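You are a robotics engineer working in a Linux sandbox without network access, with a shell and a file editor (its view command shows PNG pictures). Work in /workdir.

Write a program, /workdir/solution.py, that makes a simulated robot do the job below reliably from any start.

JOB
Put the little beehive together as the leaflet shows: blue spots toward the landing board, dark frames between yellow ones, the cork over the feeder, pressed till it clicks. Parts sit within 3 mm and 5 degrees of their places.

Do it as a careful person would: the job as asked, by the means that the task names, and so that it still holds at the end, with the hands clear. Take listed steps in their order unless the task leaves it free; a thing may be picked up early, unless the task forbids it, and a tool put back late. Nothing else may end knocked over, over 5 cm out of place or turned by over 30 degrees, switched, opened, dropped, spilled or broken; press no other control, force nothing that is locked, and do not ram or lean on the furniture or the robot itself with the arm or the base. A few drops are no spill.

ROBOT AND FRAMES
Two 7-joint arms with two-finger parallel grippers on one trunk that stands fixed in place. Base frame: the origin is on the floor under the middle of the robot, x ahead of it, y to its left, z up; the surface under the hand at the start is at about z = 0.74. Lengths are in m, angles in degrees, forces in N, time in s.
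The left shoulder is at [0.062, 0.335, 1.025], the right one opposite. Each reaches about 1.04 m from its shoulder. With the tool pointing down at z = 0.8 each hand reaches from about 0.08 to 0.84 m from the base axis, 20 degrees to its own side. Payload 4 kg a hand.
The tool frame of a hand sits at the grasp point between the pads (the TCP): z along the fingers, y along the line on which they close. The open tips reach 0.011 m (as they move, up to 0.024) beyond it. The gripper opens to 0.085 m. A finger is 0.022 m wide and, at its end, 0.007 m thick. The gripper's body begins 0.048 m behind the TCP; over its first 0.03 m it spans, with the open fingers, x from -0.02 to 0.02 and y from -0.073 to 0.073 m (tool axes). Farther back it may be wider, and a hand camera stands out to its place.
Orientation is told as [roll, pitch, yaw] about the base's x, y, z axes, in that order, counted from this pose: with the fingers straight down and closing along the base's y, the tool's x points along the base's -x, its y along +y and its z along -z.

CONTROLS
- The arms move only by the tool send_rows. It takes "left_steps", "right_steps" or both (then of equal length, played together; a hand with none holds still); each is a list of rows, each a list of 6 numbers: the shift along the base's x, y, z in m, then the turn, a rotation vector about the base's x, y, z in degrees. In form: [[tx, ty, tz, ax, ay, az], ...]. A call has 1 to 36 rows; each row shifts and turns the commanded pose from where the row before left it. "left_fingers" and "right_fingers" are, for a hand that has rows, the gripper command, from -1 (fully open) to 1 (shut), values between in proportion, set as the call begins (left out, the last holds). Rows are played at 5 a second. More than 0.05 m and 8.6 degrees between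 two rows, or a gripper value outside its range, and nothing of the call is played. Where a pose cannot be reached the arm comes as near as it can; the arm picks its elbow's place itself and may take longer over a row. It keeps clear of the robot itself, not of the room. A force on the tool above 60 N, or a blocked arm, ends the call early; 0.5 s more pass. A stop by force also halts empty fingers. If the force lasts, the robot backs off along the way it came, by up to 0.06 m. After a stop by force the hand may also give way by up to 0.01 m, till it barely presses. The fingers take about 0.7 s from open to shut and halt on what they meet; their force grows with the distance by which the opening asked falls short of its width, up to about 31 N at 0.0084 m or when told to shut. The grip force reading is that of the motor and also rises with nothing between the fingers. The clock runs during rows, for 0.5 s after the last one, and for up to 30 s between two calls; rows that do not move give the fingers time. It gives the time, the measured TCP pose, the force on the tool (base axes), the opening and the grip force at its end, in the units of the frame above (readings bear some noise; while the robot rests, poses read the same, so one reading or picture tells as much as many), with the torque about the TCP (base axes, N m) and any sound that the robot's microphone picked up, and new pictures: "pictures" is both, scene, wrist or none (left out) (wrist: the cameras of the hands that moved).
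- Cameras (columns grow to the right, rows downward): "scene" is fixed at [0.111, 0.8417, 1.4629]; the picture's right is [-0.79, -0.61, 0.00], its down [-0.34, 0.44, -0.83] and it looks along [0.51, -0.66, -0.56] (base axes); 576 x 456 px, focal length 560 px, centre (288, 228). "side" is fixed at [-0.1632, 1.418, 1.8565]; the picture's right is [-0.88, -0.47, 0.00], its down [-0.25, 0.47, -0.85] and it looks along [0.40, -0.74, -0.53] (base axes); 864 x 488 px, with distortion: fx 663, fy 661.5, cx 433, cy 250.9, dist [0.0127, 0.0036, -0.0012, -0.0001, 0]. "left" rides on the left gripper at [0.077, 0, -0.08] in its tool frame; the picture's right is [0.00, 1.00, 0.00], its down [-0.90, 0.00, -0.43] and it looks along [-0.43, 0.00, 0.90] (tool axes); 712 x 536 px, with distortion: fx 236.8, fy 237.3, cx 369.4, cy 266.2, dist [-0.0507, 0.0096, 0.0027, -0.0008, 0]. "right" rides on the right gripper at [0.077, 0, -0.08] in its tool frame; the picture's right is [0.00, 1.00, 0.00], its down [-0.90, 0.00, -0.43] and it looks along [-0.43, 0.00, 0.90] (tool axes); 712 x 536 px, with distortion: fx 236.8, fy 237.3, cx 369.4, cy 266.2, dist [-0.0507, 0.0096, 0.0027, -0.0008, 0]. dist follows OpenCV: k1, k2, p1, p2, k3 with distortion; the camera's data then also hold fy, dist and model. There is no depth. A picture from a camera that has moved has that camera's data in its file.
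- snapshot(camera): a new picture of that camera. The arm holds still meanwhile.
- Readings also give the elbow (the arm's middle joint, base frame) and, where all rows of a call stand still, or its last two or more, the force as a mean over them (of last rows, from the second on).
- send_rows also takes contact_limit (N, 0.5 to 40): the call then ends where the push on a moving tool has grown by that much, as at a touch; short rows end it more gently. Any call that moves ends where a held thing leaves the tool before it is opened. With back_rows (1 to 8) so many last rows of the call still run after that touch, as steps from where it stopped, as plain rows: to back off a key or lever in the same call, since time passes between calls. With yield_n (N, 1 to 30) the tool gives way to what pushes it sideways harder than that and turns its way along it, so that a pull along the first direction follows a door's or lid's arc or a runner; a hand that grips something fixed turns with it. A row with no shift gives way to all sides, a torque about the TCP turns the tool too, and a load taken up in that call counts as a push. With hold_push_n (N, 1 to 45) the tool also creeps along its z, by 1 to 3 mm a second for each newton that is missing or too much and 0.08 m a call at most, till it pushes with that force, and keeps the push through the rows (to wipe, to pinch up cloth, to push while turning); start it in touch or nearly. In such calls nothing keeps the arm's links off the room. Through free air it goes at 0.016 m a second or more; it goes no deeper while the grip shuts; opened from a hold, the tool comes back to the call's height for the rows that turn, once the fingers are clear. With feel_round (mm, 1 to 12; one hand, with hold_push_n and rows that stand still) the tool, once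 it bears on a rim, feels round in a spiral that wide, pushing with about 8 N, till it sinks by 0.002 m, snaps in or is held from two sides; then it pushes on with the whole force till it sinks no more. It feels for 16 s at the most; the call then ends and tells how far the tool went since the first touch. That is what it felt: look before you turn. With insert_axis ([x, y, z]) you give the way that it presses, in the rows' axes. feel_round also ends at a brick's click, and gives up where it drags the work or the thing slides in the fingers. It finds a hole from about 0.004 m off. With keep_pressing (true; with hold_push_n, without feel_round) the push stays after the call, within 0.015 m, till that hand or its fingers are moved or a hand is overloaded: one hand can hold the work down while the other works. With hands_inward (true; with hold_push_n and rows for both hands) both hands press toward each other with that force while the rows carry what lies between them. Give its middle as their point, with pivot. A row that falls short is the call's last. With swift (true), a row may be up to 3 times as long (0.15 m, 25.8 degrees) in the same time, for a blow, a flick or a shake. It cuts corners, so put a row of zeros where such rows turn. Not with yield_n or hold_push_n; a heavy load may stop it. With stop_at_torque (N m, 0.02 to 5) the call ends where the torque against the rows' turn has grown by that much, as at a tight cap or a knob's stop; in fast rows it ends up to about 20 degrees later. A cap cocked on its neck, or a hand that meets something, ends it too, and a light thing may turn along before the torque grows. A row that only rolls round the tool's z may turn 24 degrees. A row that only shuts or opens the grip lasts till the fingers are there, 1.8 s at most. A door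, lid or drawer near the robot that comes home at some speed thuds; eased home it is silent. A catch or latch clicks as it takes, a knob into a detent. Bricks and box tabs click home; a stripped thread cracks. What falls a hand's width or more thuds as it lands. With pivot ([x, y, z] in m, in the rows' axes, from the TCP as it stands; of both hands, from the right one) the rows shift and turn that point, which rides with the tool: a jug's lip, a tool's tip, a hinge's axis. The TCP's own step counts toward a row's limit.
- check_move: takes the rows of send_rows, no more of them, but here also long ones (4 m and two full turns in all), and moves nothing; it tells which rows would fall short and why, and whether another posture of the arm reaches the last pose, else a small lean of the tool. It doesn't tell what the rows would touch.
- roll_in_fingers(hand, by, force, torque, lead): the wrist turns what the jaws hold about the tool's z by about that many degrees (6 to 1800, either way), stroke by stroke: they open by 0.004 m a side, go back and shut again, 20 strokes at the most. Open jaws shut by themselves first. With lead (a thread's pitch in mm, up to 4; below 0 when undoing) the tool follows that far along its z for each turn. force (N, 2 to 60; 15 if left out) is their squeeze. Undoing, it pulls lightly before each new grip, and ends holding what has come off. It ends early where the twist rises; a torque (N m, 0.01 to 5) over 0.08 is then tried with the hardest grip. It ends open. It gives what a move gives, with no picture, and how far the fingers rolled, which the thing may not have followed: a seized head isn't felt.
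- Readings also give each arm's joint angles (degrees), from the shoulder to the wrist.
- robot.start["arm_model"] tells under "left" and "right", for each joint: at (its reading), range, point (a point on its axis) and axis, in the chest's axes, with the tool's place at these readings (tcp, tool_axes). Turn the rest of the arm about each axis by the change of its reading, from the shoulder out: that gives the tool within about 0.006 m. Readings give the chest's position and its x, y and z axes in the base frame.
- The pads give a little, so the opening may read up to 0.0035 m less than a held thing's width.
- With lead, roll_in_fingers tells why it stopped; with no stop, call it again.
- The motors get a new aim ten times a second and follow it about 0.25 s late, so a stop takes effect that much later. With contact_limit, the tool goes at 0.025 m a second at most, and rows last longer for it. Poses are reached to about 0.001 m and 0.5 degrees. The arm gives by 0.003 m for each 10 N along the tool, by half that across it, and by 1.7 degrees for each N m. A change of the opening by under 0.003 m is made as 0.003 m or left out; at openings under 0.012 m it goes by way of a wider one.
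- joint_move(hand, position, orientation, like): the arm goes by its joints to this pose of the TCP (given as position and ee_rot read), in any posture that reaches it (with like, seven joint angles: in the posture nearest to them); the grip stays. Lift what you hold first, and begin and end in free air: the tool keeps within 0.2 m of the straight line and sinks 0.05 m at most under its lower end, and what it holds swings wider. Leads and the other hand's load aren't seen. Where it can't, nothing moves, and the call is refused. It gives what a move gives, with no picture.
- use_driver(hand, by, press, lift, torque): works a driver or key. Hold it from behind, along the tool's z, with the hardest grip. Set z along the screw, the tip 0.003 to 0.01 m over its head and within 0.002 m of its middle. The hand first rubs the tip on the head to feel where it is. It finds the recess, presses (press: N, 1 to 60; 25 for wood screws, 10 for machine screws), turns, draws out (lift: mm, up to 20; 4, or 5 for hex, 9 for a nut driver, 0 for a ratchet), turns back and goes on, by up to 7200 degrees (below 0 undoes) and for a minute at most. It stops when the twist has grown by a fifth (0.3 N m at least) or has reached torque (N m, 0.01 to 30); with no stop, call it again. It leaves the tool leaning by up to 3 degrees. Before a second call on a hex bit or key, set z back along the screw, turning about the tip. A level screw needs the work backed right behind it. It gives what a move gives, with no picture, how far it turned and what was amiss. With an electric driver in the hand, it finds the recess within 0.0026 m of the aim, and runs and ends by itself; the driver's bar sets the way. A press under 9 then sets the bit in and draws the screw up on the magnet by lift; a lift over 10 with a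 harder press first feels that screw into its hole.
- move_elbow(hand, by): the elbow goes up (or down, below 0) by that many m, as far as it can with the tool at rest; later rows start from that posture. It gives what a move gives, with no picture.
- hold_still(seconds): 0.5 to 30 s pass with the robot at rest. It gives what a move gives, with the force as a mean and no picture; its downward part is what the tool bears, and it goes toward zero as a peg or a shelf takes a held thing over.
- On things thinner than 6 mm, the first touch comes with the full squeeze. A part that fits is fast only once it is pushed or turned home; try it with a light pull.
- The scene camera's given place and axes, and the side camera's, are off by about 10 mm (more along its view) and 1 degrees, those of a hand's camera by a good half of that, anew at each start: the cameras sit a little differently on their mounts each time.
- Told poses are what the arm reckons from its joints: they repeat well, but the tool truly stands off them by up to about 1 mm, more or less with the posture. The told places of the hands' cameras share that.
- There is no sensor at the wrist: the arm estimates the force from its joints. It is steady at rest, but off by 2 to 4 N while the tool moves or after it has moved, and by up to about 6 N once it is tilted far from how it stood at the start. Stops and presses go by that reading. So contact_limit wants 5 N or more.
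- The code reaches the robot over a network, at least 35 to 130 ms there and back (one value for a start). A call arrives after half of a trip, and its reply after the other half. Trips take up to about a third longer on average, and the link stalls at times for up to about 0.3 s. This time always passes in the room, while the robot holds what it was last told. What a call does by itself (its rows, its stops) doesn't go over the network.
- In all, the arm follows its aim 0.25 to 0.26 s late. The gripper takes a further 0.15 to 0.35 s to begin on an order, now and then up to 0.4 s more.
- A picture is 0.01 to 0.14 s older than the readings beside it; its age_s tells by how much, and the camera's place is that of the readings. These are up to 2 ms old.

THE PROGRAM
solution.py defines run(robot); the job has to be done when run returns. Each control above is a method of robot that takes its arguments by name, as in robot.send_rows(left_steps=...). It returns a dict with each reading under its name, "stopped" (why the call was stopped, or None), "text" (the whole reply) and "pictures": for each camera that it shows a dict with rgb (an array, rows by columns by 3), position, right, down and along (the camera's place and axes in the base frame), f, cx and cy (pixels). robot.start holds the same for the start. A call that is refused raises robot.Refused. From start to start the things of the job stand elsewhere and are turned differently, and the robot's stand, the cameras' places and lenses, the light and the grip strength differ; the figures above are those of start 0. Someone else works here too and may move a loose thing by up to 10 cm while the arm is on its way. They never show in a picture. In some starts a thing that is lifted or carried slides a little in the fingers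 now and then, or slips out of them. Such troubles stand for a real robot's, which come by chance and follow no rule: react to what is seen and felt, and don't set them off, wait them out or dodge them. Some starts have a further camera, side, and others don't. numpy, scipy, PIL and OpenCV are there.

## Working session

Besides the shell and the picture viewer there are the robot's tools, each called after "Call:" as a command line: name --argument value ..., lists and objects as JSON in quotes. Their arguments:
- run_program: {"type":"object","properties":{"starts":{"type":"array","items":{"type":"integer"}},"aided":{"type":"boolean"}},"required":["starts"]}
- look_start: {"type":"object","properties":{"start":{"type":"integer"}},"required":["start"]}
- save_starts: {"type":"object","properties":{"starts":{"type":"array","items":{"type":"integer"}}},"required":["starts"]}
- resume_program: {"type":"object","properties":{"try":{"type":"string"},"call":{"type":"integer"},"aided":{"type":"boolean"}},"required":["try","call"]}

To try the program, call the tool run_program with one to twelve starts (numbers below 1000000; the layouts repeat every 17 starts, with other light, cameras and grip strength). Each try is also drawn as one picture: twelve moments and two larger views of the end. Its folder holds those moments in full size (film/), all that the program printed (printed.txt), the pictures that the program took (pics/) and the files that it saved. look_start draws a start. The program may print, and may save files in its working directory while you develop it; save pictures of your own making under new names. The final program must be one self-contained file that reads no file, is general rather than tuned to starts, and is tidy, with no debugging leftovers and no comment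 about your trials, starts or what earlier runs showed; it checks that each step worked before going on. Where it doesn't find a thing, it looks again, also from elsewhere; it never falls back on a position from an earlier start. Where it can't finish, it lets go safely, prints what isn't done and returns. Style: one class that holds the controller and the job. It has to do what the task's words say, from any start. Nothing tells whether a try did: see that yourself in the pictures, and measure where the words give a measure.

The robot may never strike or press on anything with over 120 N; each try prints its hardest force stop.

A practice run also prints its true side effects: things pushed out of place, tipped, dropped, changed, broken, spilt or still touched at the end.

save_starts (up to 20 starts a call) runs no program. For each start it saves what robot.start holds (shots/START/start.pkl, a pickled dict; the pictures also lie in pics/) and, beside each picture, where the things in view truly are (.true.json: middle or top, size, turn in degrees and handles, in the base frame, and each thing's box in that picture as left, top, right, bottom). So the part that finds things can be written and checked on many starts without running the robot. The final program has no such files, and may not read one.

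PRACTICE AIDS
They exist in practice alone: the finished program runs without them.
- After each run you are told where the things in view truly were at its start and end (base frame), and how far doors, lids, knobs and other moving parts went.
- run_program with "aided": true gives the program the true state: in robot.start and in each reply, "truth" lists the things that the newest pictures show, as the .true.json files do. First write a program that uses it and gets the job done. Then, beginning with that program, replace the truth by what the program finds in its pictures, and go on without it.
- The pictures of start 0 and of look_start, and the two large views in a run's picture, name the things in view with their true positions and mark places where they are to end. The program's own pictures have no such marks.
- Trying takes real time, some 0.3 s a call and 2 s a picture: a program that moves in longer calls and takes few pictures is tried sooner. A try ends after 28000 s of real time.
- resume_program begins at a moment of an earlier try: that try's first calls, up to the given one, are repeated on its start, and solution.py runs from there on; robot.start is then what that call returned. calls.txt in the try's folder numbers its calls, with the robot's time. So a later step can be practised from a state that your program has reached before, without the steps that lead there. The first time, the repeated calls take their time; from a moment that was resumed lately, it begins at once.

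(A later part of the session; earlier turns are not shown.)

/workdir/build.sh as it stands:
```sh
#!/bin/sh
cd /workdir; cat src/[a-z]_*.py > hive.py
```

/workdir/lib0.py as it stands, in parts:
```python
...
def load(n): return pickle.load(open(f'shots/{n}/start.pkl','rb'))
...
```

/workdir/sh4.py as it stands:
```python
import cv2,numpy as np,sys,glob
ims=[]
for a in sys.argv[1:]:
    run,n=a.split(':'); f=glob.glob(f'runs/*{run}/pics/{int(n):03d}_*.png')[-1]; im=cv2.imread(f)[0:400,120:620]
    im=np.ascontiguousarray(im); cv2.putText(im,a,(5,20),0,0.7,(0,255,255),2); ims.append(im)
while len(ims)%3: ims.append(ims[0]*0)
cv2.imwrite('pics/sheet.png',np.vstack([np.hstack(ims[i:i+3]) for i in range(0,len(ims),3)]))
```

```bash
cd /workdir && ls runs/047_start70/pics/*.png | tail -22 | xargs -n1 basename | tr '\n' ' '; echo; ls runs/047_start72/pics/*.png | head -48 | xargs -n1 basename | tr '\n' ' '
```

```text
274_left.png 276_left.png 278_left.png 280_left.png 284_left.png 286_left.png 288_left.png 290_left.png 292_left.png 294_left.png 296_left.png 298_left.png 300_left.png 303_left.png 305_left.png 307_left.png 309_left.png 313_left.png 316_left.png 318_left.png 326_left.png 328_left.png 
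000_left.png 000_right.png 000_scene.png 000_side.png 006_right.png 008_right.png 011_right.png 014_right.png 016_right.png 020_left.png 023_left.png 025_left.png 028_left.png 030_left.png 034_right.png 037_right.png 042_right.png 047_right.png 050_right.png 053_right.png 061_right.png 063_right.png 065_right.png 071_left.png 073_left.png 075_left.png 077_left.png 080_left.png 082_left.png 084_left.png 086_left.png 089_left.png 091_left.png 093_left.png 095_left.png 098_left.png 102_left.png 107_left.png 114_left.png 122_left.png 124_left.png 132_left.png 134_left.png 139_left.png 142_left.png 144_left.png 148_left.png 155_left.png 
```

View /workdir/runs/047_start72/film.png

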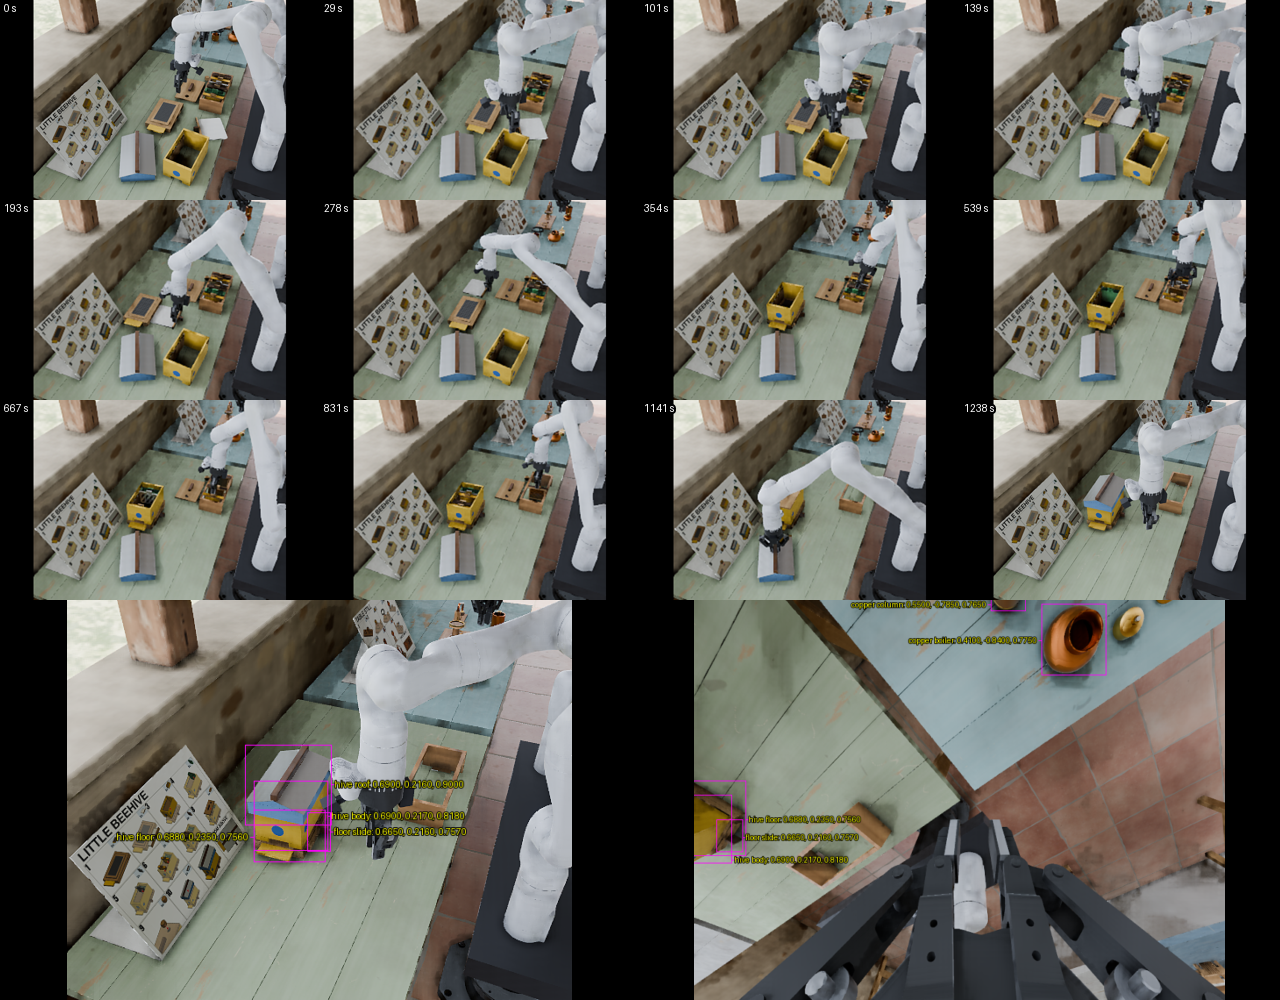

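```bash
cd /workdir && python sh4.py 47_start72:42 47_start72:47 47_start72:50 47_start72:53 47_start72:61 47_start72:63 47_start70:274 47_start70:276 47_start70:278; sed -n '24,56p' runs/047_start72/calls.txt | tr '\n' ';'
```

```text
24 87.3 s send_rows;25 92.0 s send_rows;26 92.1 s snapshot;27 94.0 s send_rows;28 94.2 s snapshot;29 95.5 s send_rows;30 99.0 s send_rows;31 100.8 s send_rows;32 100.8 s snapshot;33 102.3 s send_rows;34 111.0 s send_rows;35 113.0 s send_rows;36 113.1 s snapshot;37 118.1 s send_rows;38 118.2 s snapshot;39 120.0 s send_rows;40 123.8 s send_rows;41 123.9 s snapshot;42 131.8 s send_rows;43 132.8 s send_rows;44 134.4 s send_rows;45 136.0 s send_rows;46 139.2 s send_rows;47 139.3 s snapshot;48 141.9 s send_rows;49 142.0 s snapshot;50 145.8 s send_rows;51 145.9 s snapshot;52 149.8 s send_rows;53 158.3 s send_rows;54 161.7 s send_rows;55 161.8 s snapshot;56 163.2 s send_rows;
```

View /workdir/pics/sheet.png

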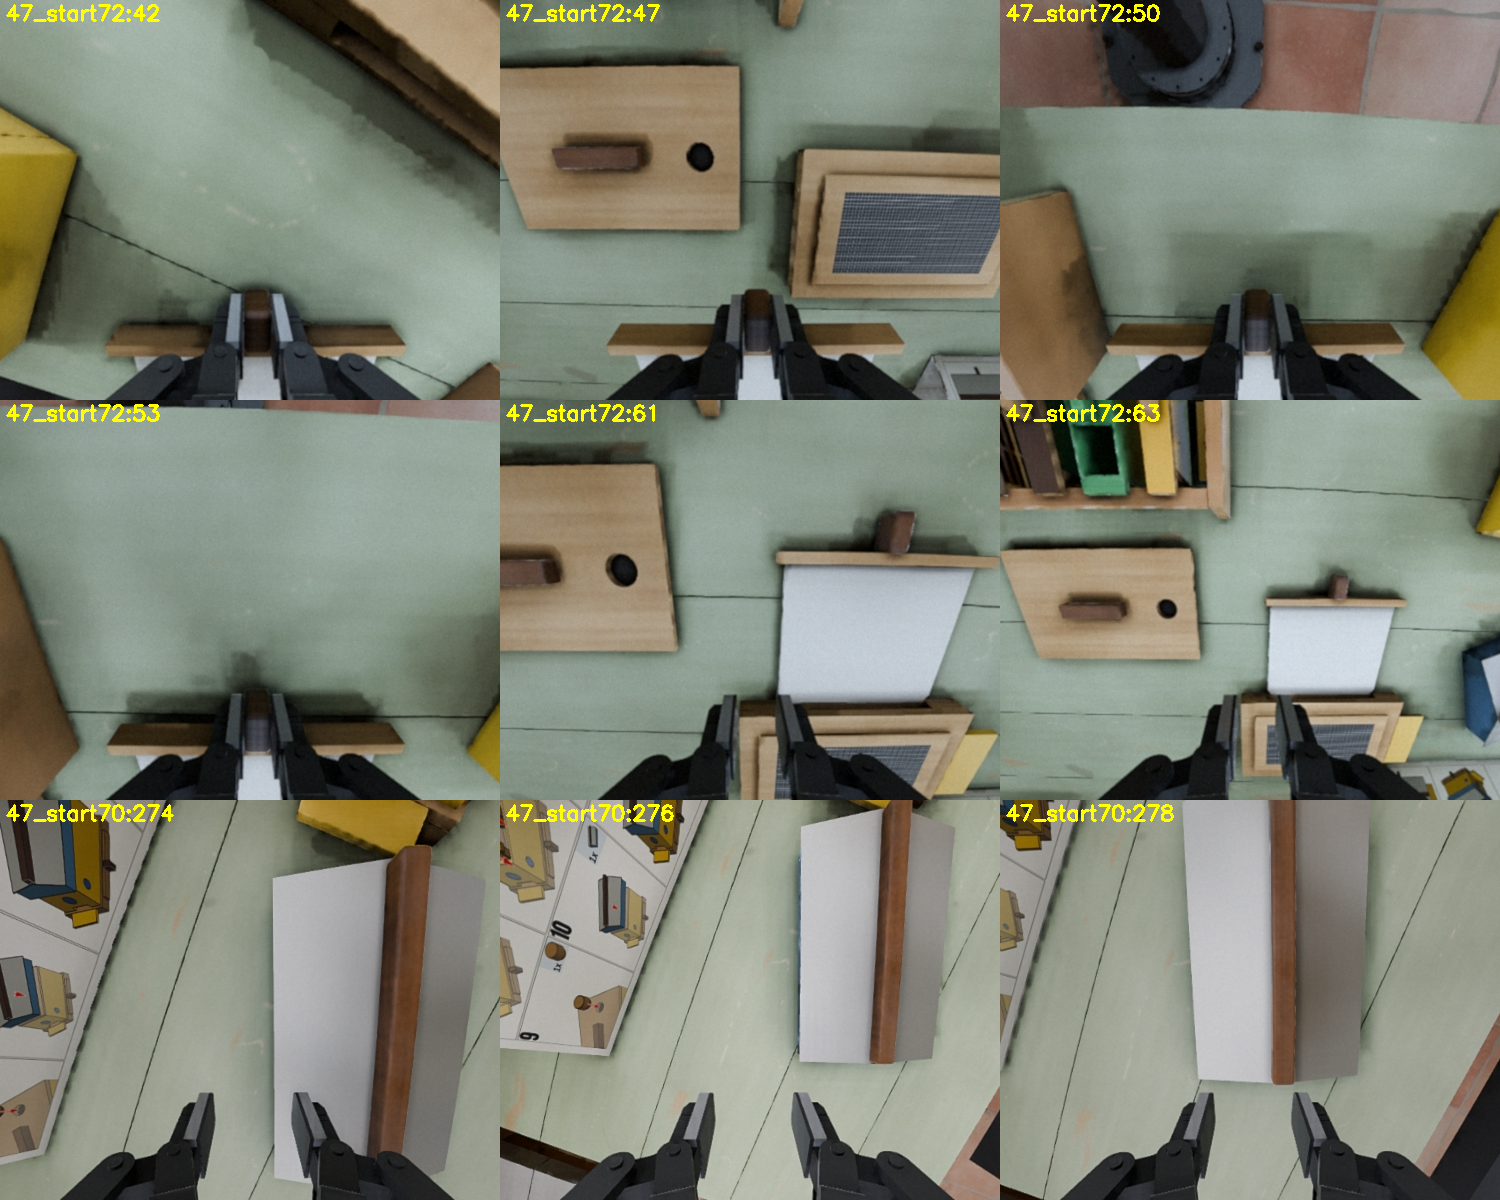

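```bash
cd /workdir && cat probe.py; cat > solution.py <<'E'
import numpy as np, pickle
def run(robot):
    def show(tag):
        r=robot.snapshot(camera='scene'); h=robot.hold_still(seconds=.5)
        print(tag,h['right_position'],h['right_ee_rot'],h['right_force'])
        for t in r['truth']:
            if t['name'] in('hive floor','floor slide'): print('  ',t['name'],t['centre'],t['yaw'],t['tilt'],t['foot_top_z'])
    show('at')
    for k in range(4):
        robot.send_rows(right_steps=[[.002,0,0,0,0,0]]*4); show(k)
E
```

```text
import sys; sys.path.insert(0,'/workdir')
from devrun import *
def run(robot):
    s=robot.start
    r=robot.hold_still(seconds=0.5); r2=robot.snapshot(camera='left')
    at=pose_of(*r['left_position'],*r['left_ee_rot']); log('hand',nums(at),r['left_finger_gap'],r['left_grip_force'],r['left_force'])
    for t in r2['truth']:
        if any(k in t['name'] for k in('excluder','body','feeder')): log({k:t[k] for k in t if k not in('box',)})
    T=tposes(r2['truth']); log('in hand',nums(inverse(at)@T['excluder']),'in body',nums(inverse(T['body'])@T['excluder']))
    log('feeder in body',nums(inverse(T['body'])@T['feeder']))
```

Call:
resume_program --try "047_start72" --call 39 --aided true

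```text
start 72: the program ran to its end; ended at 132 s after 14 calls; force stops 0; side effects: hive slide is still touched; picture: runs/048_start72/film.png
truly, at the start (base frame, m): hive floor middle [0.587, 0.219, 0.756], turned -89.0 degrees; floor slide middle [0.34, 0.211, 0.752], turned 118.0 degrees; hive body middle [0.381, 0.459, 0.791], turned -95.0 degrees; honey frame middle [0.37, 0.033, 0.793], turned -90.0 degrees; brood frame middle [0.37, -0.052, 0.793], turned -90.0 degrees; brood frame middle [0.37, -0.177, 0.793], turned -90.0 degrees; honey frame middle [0.37, -0.135, 0.793], turned -90.0 degrees; queen excluder middle [0.37, -0.093, 0.794], turned -90.0 degrees; hive feeder middle [0.37, -0.009, 0.794], turned -90.0 degrees; inner cover middle [0.528, -0.069, 0.755], turned 90.0 degrees; hive roof middle [0.592, 0.525, 0.778], turned -64.0 degrees; feed cork middle [0.465, -0.221, 0.752], turned -97.0 degrees
truly, at the end (base frame, m): hive floor middle [0.611, 0.22, 0.756], turned -89.0 degrees; floor slide middle [0.462, 0.197, 0.756], turned -89.0 degrees; hive body middle [0.381, 0.459, 0.791], turned -95.0 degrees; honey frame middle [0.37, 0.033, 0.793], turned -90.0 degrees; brood frame middle [0.37, -0.052, 0.793], turned -90.0 degrees; brood frame middle [0.37, -0.177, 0.793], turned -90.0 degrees; honey frame middle [0.37, -0.135, 0.793], turned -90.0 degrees; queen excluder middle [0.37, -0.093, 0.794], turned -90.0 degrees; hive feeder middle [0.37, -0.009, 0.794], turned -90.0 degrees; inner cover middle [0.528, -0.069, 0.755], turned 90.0 degrees; hive roof middle [0.592, 0.525, 0.778], turned -64.0 degrees; feed cork middle [0.465, -0.221, 0.752], turned -97.0 degrees
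at [0.3613, 0.1968, 0.7761] [0.1, 0.1, 1.2] [1.6, -0.6, -1.3]
   hive floor [0.587, 0.219, 0.756] -89.0 0 [0.74, 0.772]
   floor slide [0.43, 0.198, 0.756] -89.0 3 [0.74, 0.772]
0 [0.3684, 0.1967, 0.7764] [0.1, 0.2, 1.2] [-1.5, 0.4, 0.0]
   hive floor [0.587, 0.219, 0.756] -89.0 0 [0.74, 0.772]
   floor slide [0.437, 0.198, 0.756] -89.0 3 [0.74, 0.773]
1 [0.3767, 0.1966, 0.7763] [0.1, 0.1, 1.2] [-0.7, 1.6, 0.6]
   hive floor [0.595, 0.219, 0.756] -89.0 0 [0.74, 0.772]
   floor slide [0.446, 0.197, 0.756] -89.0 3 [0.74, 0.772]
2 [0.3852, 0.1974, 0.7759] [0.1, 0.1, 1.2] [-0.8, -0.6, 0.3]
   hive floor [0.604, 0.22, 0.756] -89.0 0 [0.74, 0.772]
   floor slide [0.455, 0.198, 0.756] -89.0 3 [0.74, 0.772]
3 [0.3923, 0.1965, 0.7767] [0.1, 0.2, 1.2] [-1.5, 0.6, -0.8]
   hive floor [0.611, 0.22, 0.756] -89.0 0 [0.74, 0.772]
   floor slide [0.462, 0.198, 0.756] -89.0 3 [0.74, 0.772]
```

```bash
cd /workdir && python - <<'E'
import json,glob,numpy as np
fs=sorted(glob.glob('runs/047_start72/pics/[0-9]*_*.json'))[4:]
calls=[l.split() for l in open('runs/047_start72/calls.txt')]
snaps=[c for c in calls if c[-1]=='snapshot']
print(len(fs),len(snaps))
out=[]
for f,c in zip(fs,snaps):
    j=json.load(open(f)); out.append('%s/c%s %s'%(f.split('/')[-1][:5],c[0],','.join('%d'%(v*100) for v in j['position'])))
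print(' | '.join(out[36:]))
E
```

```text
192 192
124_l/c102 70,14,91 | 132_l/c109 65,14,97 | 134_l/c111 72,-1,88 | 139_l/c115 72,-1,84 | 142_l/c118 77,11,92 | 144_l/c120 53,20,88 | 148_l/c123 56,20,85 | 155_l/c129 62,21,108 | 157_l/c131 62,31,108 | 159_l/c133 33,57,94 | 163_l/c137 33,56,90 | 167_l/c140 57,36,103 | 169_l/c142 62,31,95 | 175_l/c148 57,32,104 | 177_l/c150 67,32,109 | 180_l/c152 41,0,98 | 182_l/c154 41,0,98 | 184_l/c156 36,3,102 | 186_l/c158 41,0,98 | 190_l/c162 41,0,94 | 194_l/c165 69,14,108 | 196_l/c167 74,14,108 | 205_l/c175 68,14,101 | 207_l/c177 68,14,109 | 209_l/c179 41,-9,98 | 214_l/c183 41,-9,94 | 218_l/c187 41,-4,106 | 220_l/c189 37,-3,106 | 222_l/c191 33,-4,106 | 224_l/c193 32,-8,106 | 226_l/c195 33,-12,106 | 228_l/c197 37,-14,106 | 230_l/c199 41,-12,106 | 232_l/c201 43,-8,106 | 235_l/c203 37,-3,99 | 237_l/c205 31,-9,99 | 239_l/c207 37,-15,99 | 241_l/c209 43,-9,99 | 243_l/c211 41,-8,98 | 247_l/c215 42,-8,94 | 252_l/c219 41,-4,106 | 254_l/c221 37,-3,106 | 256_l/c223 33,-4,106 | 258_l/c225 32,-8,106 | 260_l/c227 33,-12,106 | 262_l/c229 37,-14,106 | 264_l/c231 41,-12,106 | 266_l/c233 43,-8,106 | 269_l/c235 37,-3,99 | 271_l/c237 31,-9,99 | 273_l/c239 37,-15,99 | 275_l/c241 43,-9,99 | 277_l/c243 41,-8,98 | 281_l/c247 41,-9,94 | 284_l/c250 74,17,108 | 287_l/c252 69,17,108 | 289_l/c254 74,17,108 | 300_l/c264 68,17,100 | 302_l/c266 68,17,108 | 304_l/c268 44,-13,96 | 306_l/c270 44,-13,96 | 310_l/c274 44,-13,92 | 313_l/c277 76,29,106 | 322_l/c285 71,29,103 | 324_l/c287 71,20,103 | 326_l/c289 44,3,96 | 331_l/c293 44,3,92 | 334_l/c296 76,19,106 | 343_l/c304 72,19,103 | 345_l/c306 67,24,107 | 347_l/c308 44,-17,96 | 351_l/c312 44,-17,92 | 354_l/c315 76,26,106 | 363_l/c323 71,26,103 | 365_l/c325 71,16,103 | 367_l/c327 44,-5,96 | 371_l/c331 44,-5,92 | 375_l/c335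 41,-1,104 | 377_l/c337 37,0,104 | 379_l/c339 33,-1,104 | 381_l/c341 32,-5,104 | 383_l/c343 33,-8,104 | 385_l/c345 37,-10,104 | 387_l/c347 41,-8,104 | 390_l/c349 43,-5,104 | 392_l/c351 36,0,99 | 394_l/c353 30,-5,99 | 396_l/c355 36,-11,99 | 398_l/c357 42,-5,99 | 404_l/c362 44,-6,92 | 408_l/c366 44,-5,101 | 415_l/c373 44,-5,96 | 419_l/c377 44,-5,92 | 423_l/c381 41,-1,104 | 426_l/c383 37,0,104 | 428_l/c385 33,-1,104 | 430_l/c387 32,-5,104 | 432_l/c389 33,-8,104 | 434_l/c391 37,-10,104 | 436_l/c393 41,-8,104 | 438_l/c395 43,-5,104 | 440_l/c397 37,0,99 | 442_l/c399 31,-5,99 | 444_l/c401 37,-11,99 | 446_l/c403 43,-5,99 | 448_l/c405 44,-4,96 | 453_l/c409 44,-5,93 | 456_l/c412 76,23,106 | 464_l/c420 71,23,99 | 466_l/c422 71,23,107 | 468_l/c424 71,13,103 | 471_l/c426 53,-14,89 | 475_l/c430 53,-14,86 | 479_l/c434 49,24,108 | 481_l/c436 68,29,100 | 495_l/c450 63,24,105 | 497_l/c452 68,29,101 | 500_l/c454 53,-24,88 | 504_l/c458 53,-24,85 | 507_l/c461 76,11,100 | 518_l/c472 71,15,109 | 520_l/c474 66,5,105 | 522_l/c476 62,45,93 | 526_l/c480 62,45,90 | 532_l/c485 63,56,102 | 534_l/c487 59,57,102 | 536_l/c489 55,56,102 | 538_l/c491 53,52,102 | 540_l/c493 55,48,102 | 542_l/c495 59,46,102 | 544_l/c497 63,48,102 | 546_l/c499 64,52,102 | 548_l/c501 59,59,96 | 550_l/c503 53,53,96 | 552_l/c505 59,47,96 | 554_l/c507 65,53,96 | 556_l/c509 63,46,94 | 561_l/c513 63,46,90 | 566_l/c518 64,57,102 | 568_l/c520 60,58,102 | 570_l/c522 56,57,102 | 572_l/c524 54,53,102 | 574_l/c526 56,49,102 | 576_l/c528 60,47,102 | 578_l/c530 64,49,102 | 580_l/c532 65,53,102 | 582_l/c534 62,61,96 | 584_l/c536 56,55,96 | 586_l/c538 62,49,96 | 588_l/c540 68,55,96 | 590_l/c542 66,48,93 | 595_l/c546 67,48,90 | 598_l/c549 50,14,107 | 600_l/c551 69,14,107 | 607_l/c558 64,18,114 | 609_l/c560 69,13,106
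```

```bash
cd /workdir; ls; ./build.sh; wc -l hive.py src/*.py; cat src_bak7/[a-z]_*.py | diff - hive.py && echo same; cp hive.py solution.py
```

```text
__pycache__
build.sh
clouds.pkl
dev.py
devrun.py
e1.py
e2.py
e3.py
e4.py
e5.py
e6.py
e7.py
ed.py
err.txt
exclouds.pkl
fits.pkl
hive.py
inj.json
inj_count
kin.py
kit.py
lay.py
layouts.txt
lg.sh
lib0.py
m1.py
m2.pkl
m2.py
m3.py
m4.py
m5.pkl
m5.py
meas.py
o1.txt
o2.txt
o3.txt
old
pics
probe.py
res.json
runs
same.pkl
sh2.py
sh3.py
sh4.py
sheet.py
shots
sm.sh
sol_drop.py
sol_full.py
sol_inj.py
sol_res.py
solution.py
src
src_bak1
src_bak2
src_bak3
src_bak4
src_bak5
src_bak6
src_bak7
start0
t3.py
t4.py
t5.py
t6.py
t7.py
t8.py
t9.py
t_bias.py
t_blue.py
t_catch.py
t_chk.py
t_col.py
t_col2.py
t_comb.py
t_comb2.py
t_comb3.py
t_cork.py
t_drag.py
t_drag2.py
t_edge.py
t_edge2.py
t_edge3.py
t_edge4.py
t_edge5.py
t_ex.py
t_fake.py
t_final.py
t_find.py
t_g.py
t_held.py
t_in.py
t_lay.py
t_over.py
t_over2.py
t_plan.py
t_rack.py
t_rep.py
t_res.py
t_resc.py
t_ring.py
t_room.py
t_same.py
t_slides.py
t_st.py
t_st2.py
t_study.py
t_tr.py
t_unused.py
t_v.py
t_why.py
t_z.py
v.png
  2047 hive.py
   373 src/a_head.py
   480 src/b_vision.py
   151 src/c_move.py
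   133 src/d_look.py
   229 src/e_handle.py
    70 src/f_room.py
   377 src/g_lost.py
   230 src/h_job.py
     4 src/z_tail.py
  4094 total
same
```

```bash
cd /workdir; cat src/h_job.py
```

```text
    # The job

    def way_in(self, step):
        return self.passage(step.name, self.poses[step.base] @ step.place, step.entry)

    def misfit(self, step, pose):
        """The distance and the angle by which a pose is off a step's place."""
        place = self.poses[step.base] @ step.place
        distance, angle = min((apart(pose, place @ pose_of(yaw=turn)) for turn in shape_of(step.name).turns),
                              key=lambda offs: offs[1])
        return distance, tilt(pose) / 2 if step.name == 'cork' else angle

    def fetch(self, step):
        """Take a step's part, by way of a stopover where no one grip does for the whole way."""
        name, end = step.name, self.way_in(step)
        direct = self.plan(name, self.way_out(name), end).cost
        if direct > 7:
            stopover = self.stopover(name, end)
            if stopover.cost + 4 < direct:
                self.set_aside(name, stopover.place)
            elif np.isinf(direct):
                self.set_upright(name)
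                self.settle()
        self.take(name, self.way_in(step))

    def on_end_wall(self, step):
        """The pose of a step's part when it stands on the nearer end wall of the body."""
        depth = -shape_of(step.name).boxes[:, 2].min()
        return self.poses['body'] @ pose_of(np.sign(step.place[0, 3]) * 99 * MM, 0, 103 * MM + depth)

    def line_up(self, step):
        """Bring the held part to where it goes in, with a fresh grip if it has slid. Returns its place."""
        hand, turn = self.load.hand, self.easiest(self.way_in(step))
        self.observe(hand, step.base, self.holding_at(self.way_in(step)[2] @ turn))
        hover = self.holding_at(self.way_in(step)[2] @ turn)
        if apart(self.hand_pose(hand), hover)[0] > 8 * MM:
            self.go(hand, hover)
            self.look(hand, step.base)
        place, entry, _ = self.way_in(step) @ turn
        if self.has_slid() and step.name == 'slide':
            self.regrip(level(entry, self.table))
        elif self.has_slid() and step.name in INSERTS:
            self.regrip(self.on_end_wall(step) @ turn)
        self.move(hand, self.holding_at(entry), 0.012)
        return place

    def push_in(self, step, place):
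        """Push the held slide into its slot; a short way first, to see that it neither sags nor pushes the floor."""
        hand, floor = self.load.hand, self.poses['floor']
        entry = self.hand_pose(hand)
        self.feel(hand, self.holding_at(place @ pose_of(0, -0.105, 2.5 * MM)), 12)
        self.look(hand, 'floor')
        if apart(floor, self.poses['floor'])[0] < 8 * MM and not self.has_slid():
            place = self.poses['floor'] @ step.place
            self.feel(hand, self.holding_at(place @ pose_of(0, 3 * MM, 1.5 * MM)), 12, 3 * MM)
        if apart(self.poses[step.name], place)[0] > 7 * MM:
            self.move(hand, entry, 0.008)
            raise Trouble('the slide does not go in')

    def seat(self, step, place):
        """Lower the held part onto its place."""
        hand, entry = self.load.hand, self.hand_pose(self.load.hand)
        if self.lower(place) > 8 * MM:
            self.move(hand, entry, 0.008)
            raise Trouble(f'the {step.name} does not sink home', step.name)

    def press_cork(self):
        """Press the cork with shut fingers until it clicks. Returns the hand that did."""
        top = carry(self.poses['cork'], np.array([0, 0, shape_of('cork').boxes[:, 2].max()]))
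        options = []
        for hand, yaw, lean in product(HANDS, range(0, 360, 30), (0, 8, 16)):
            at = backed(pose_of(*top, 0, lean, yaw), tip_depth(0))
            distance, angle = apart(self.hand_pose(hand), at)
            options.append((strain(hand, raised(at, HOVER))[0] + lean / 6 + 2 * distance + angle / 200, hand, at))
        _, hand, at = min(options, key=lambda option: option[0])
        self.go(hand, raised(at, HOVER), 0)
        self.feel(hand, raised(at, -2 * MM))
        for force in (26, 34, 42):
            if 'snap' not in self.heard:
                self.send(hand, [STILL] * 7, hold_push_n=force, insert_axis=[0, 0, -1])
        self.move(hand, raised(at, HOVER), 0.012)
        if 'snap' not in self.heard:
            raise Trouble('the cork does not click', 'cork')
        return hand

    def sits(self, pictures, step, allowed):
        """Whether some pictures show a part within a distance of its place. If so, its pose is noted."""
        name = step.name
        guesses = [self.poses[name] @ pose_of(y=-out * MM) for out in ((0, 9, 18) if name == 'slide' else (0,))]
        fit = max((self.compare(pictures, name, guess, SEATED) for guess in guesses), key=lambda fit: fit.grade)
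        distance, angle = self.misfit(step, fit.pose)
        perched = name in HIDING_PARTS and tilt(fit.pose) > 1
        reversed_ = name == 'body' and sum(self.blue_end(picture, fit.pose) for picture in pictures) < -1.5
        if reversed_:
            self.poses[name] = self.poses[name] @ pose_of(yaw=180)
        if fit.grade < 0.5 or distance > allowed or angle > 4 or perched or reversed_:
            return False
        self.poses[name] = level(fit.pose, (self.poses[step.base] @ step.place)[2, 3])
        return True

    def check(self, hand, step):
        """Measure a part that was just left against what it was put on: from two sides, and in doubt from a third."""
        name, pictures = step.name, []
        wanted = [name] if name in HIDING_PARTS else [name, step.base]
        for at in self.vantages(hand, wanted, self.hand_pose(hand), self.gap(hand)):
            self.go(hand, at)
            pictures.append(self.photograph(hand))
            self.keep_track(pictures[-1], name)
            if len(pictures) > 1:
                self.poses[name] = nearest_turn(name, self.poses[step.base] @ step.place, self.poses[name])
                allowed = 3 * MM if self.measure_base(pictures, step.base) else 4 * MM if name in HIDING_PARTS else 0
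                if self.sits(pictures, step, allowed):
                    return pictures
        raise Trouble(f'the {name} is not in its place', name)

    def review(self, pictures):
        """Before the hive is closed: note what hangs in it and no longer seems to be in its place."""
        for step in STEPS:
            if step.name in INSERTS and step.name in self.hive and not self.sits(pictures, step, 3.5 * MM):
                self.hive.remove(step.name)
                self.strays.append(step.name)

    def is_home(self, step):
        distance, angle = self.misfit(step, self.poses[step.name])
        return not self.load and distance < (5.5 if step.name == 'cork' else 3) * MM and angle < 4

    def install(self, step):
        if not self.is_home(step):
            if not self.load:
                if step.name == 'slide':
                    self.make_room()
                self.fetch(step)
            hand, place = self.load.hand, self.line_up(step)
            self.heard = ''
            (self.push_in if step.name == 'slide' else self.seat)(step, place)
            self.release(place)
            if step.name != 'cork':
                pictures = self.check(hand, step)
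                if set(INSERTS) - set(self.hive) == {step.name}:
                    self.review(pictures)
        if step.name == 'cork':
            self.check(self.press_cork(), step)
        self.hive.append(step.name)

    def settle(self):
        """Find the parts that have strayed, and set them upright."""
        for _ in range(14):
            if not self.strays:
                return
            name = self.strays[0]
            if name in self.hive:
                self.find_hive()
            else:
                self.locate(name)
            if tilt(self.poses[name]) < 3 or any(other.name == name and self.is_home(other) for other in STEPS):
                self.poses[name] = level(self.poses[name], self.poses[name][2, 3])
                self.strays.remove(name)
            else:
                self.set_upright(name)
        raise Impasse('a part does not come upright')

    def find_hive(self):
        name = self.anchor()
        pictures = self.ring(self.poses[name][:3, 3], self.table + 0.35, 0.08, 4)
        fits = [fit for picture in pictures
                for fit in self.search(picture, name, self.poses[name][:3, 3], (0.25, 0.25), SOUGHT)[:1]]
        if not fits:
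            raise Trouble('the hive is not where it was')
        pose = max(fits, key=lambda fit: fit.grade * fit.seen).pose
        self.relocate(name, nearest_turn(name, level(pose, self.poses[name][2, 3]), self.poses[name]))

    def draw_back(self):
        """Lift the hands that are low."""
        for hand in HANDS:
            if self.hand_pose(hand)[2, 3] < 1.0:
                self.follow(hand, self.line_to(hand, raised(self.hand_pose(hand), 0.05), 0.012))

    def attempt(self, step):
        """Do a step. After trouble, take stock and do it anew; a part that is still held gets one more try as it is."""
        held_before = None
        for troubles in range(MOST_TROUBLES + 1):
            try:
                if troubles:
                    self.draw_back()
                if self.load and (self.load is held_before or self.strays or self.load.name != step.name):
                    self.put_back()
                held_before = self.load
                self.settle()
                return self.install(step)
            except self.mishaps as trouble:
                print(trouble)
                if getattr(trouble, 'part', None) not in (None, *self.strays):
                    self.strays.insert(0, trouble.part)
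        raise Impasse(f'the {step.name} cannot be put in its place')

    def let_go(self):
        """Lower the held part until it rests on something, and open the fingers."""
        name, hand = self.load.name, self.load.hand
        self.feel(hand, raised(self.hand_pose(hand), -self.clearance(name) - 6 * MM), 5)
        self.release(self.poses[name])

    def clear_away(self):
        """Leave what is held, and take the hands out of the way."""
        for troubles, leave_load in enumerate((self.put_back, self.put_back, self.let_go, self.let_go)):
            try:
                if troubles:
                    self.draw_back()
                if self.load:
                    leave_load()
                for hand in HANDS:
                    self.park(hand)
                return
            except self.mishaps as trouble:
                print(trouble)

    def steps_left(self):
        return [step for step in STEPS if step.name not in self.hive]

    def assemble(self):
        try:
            self.survey()
            for _ in range(2 * len(STEPS)):
                if self.steps_left():
                    self.attempt(self.steps_left()[0])
        except (Impasse, *self.mishaps) as trouble:
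            print(trouble)
        self.clear_away()
        if self.steps_left():
            print('not done:', ', '.join(step.name for step in self.steps_left()))
```

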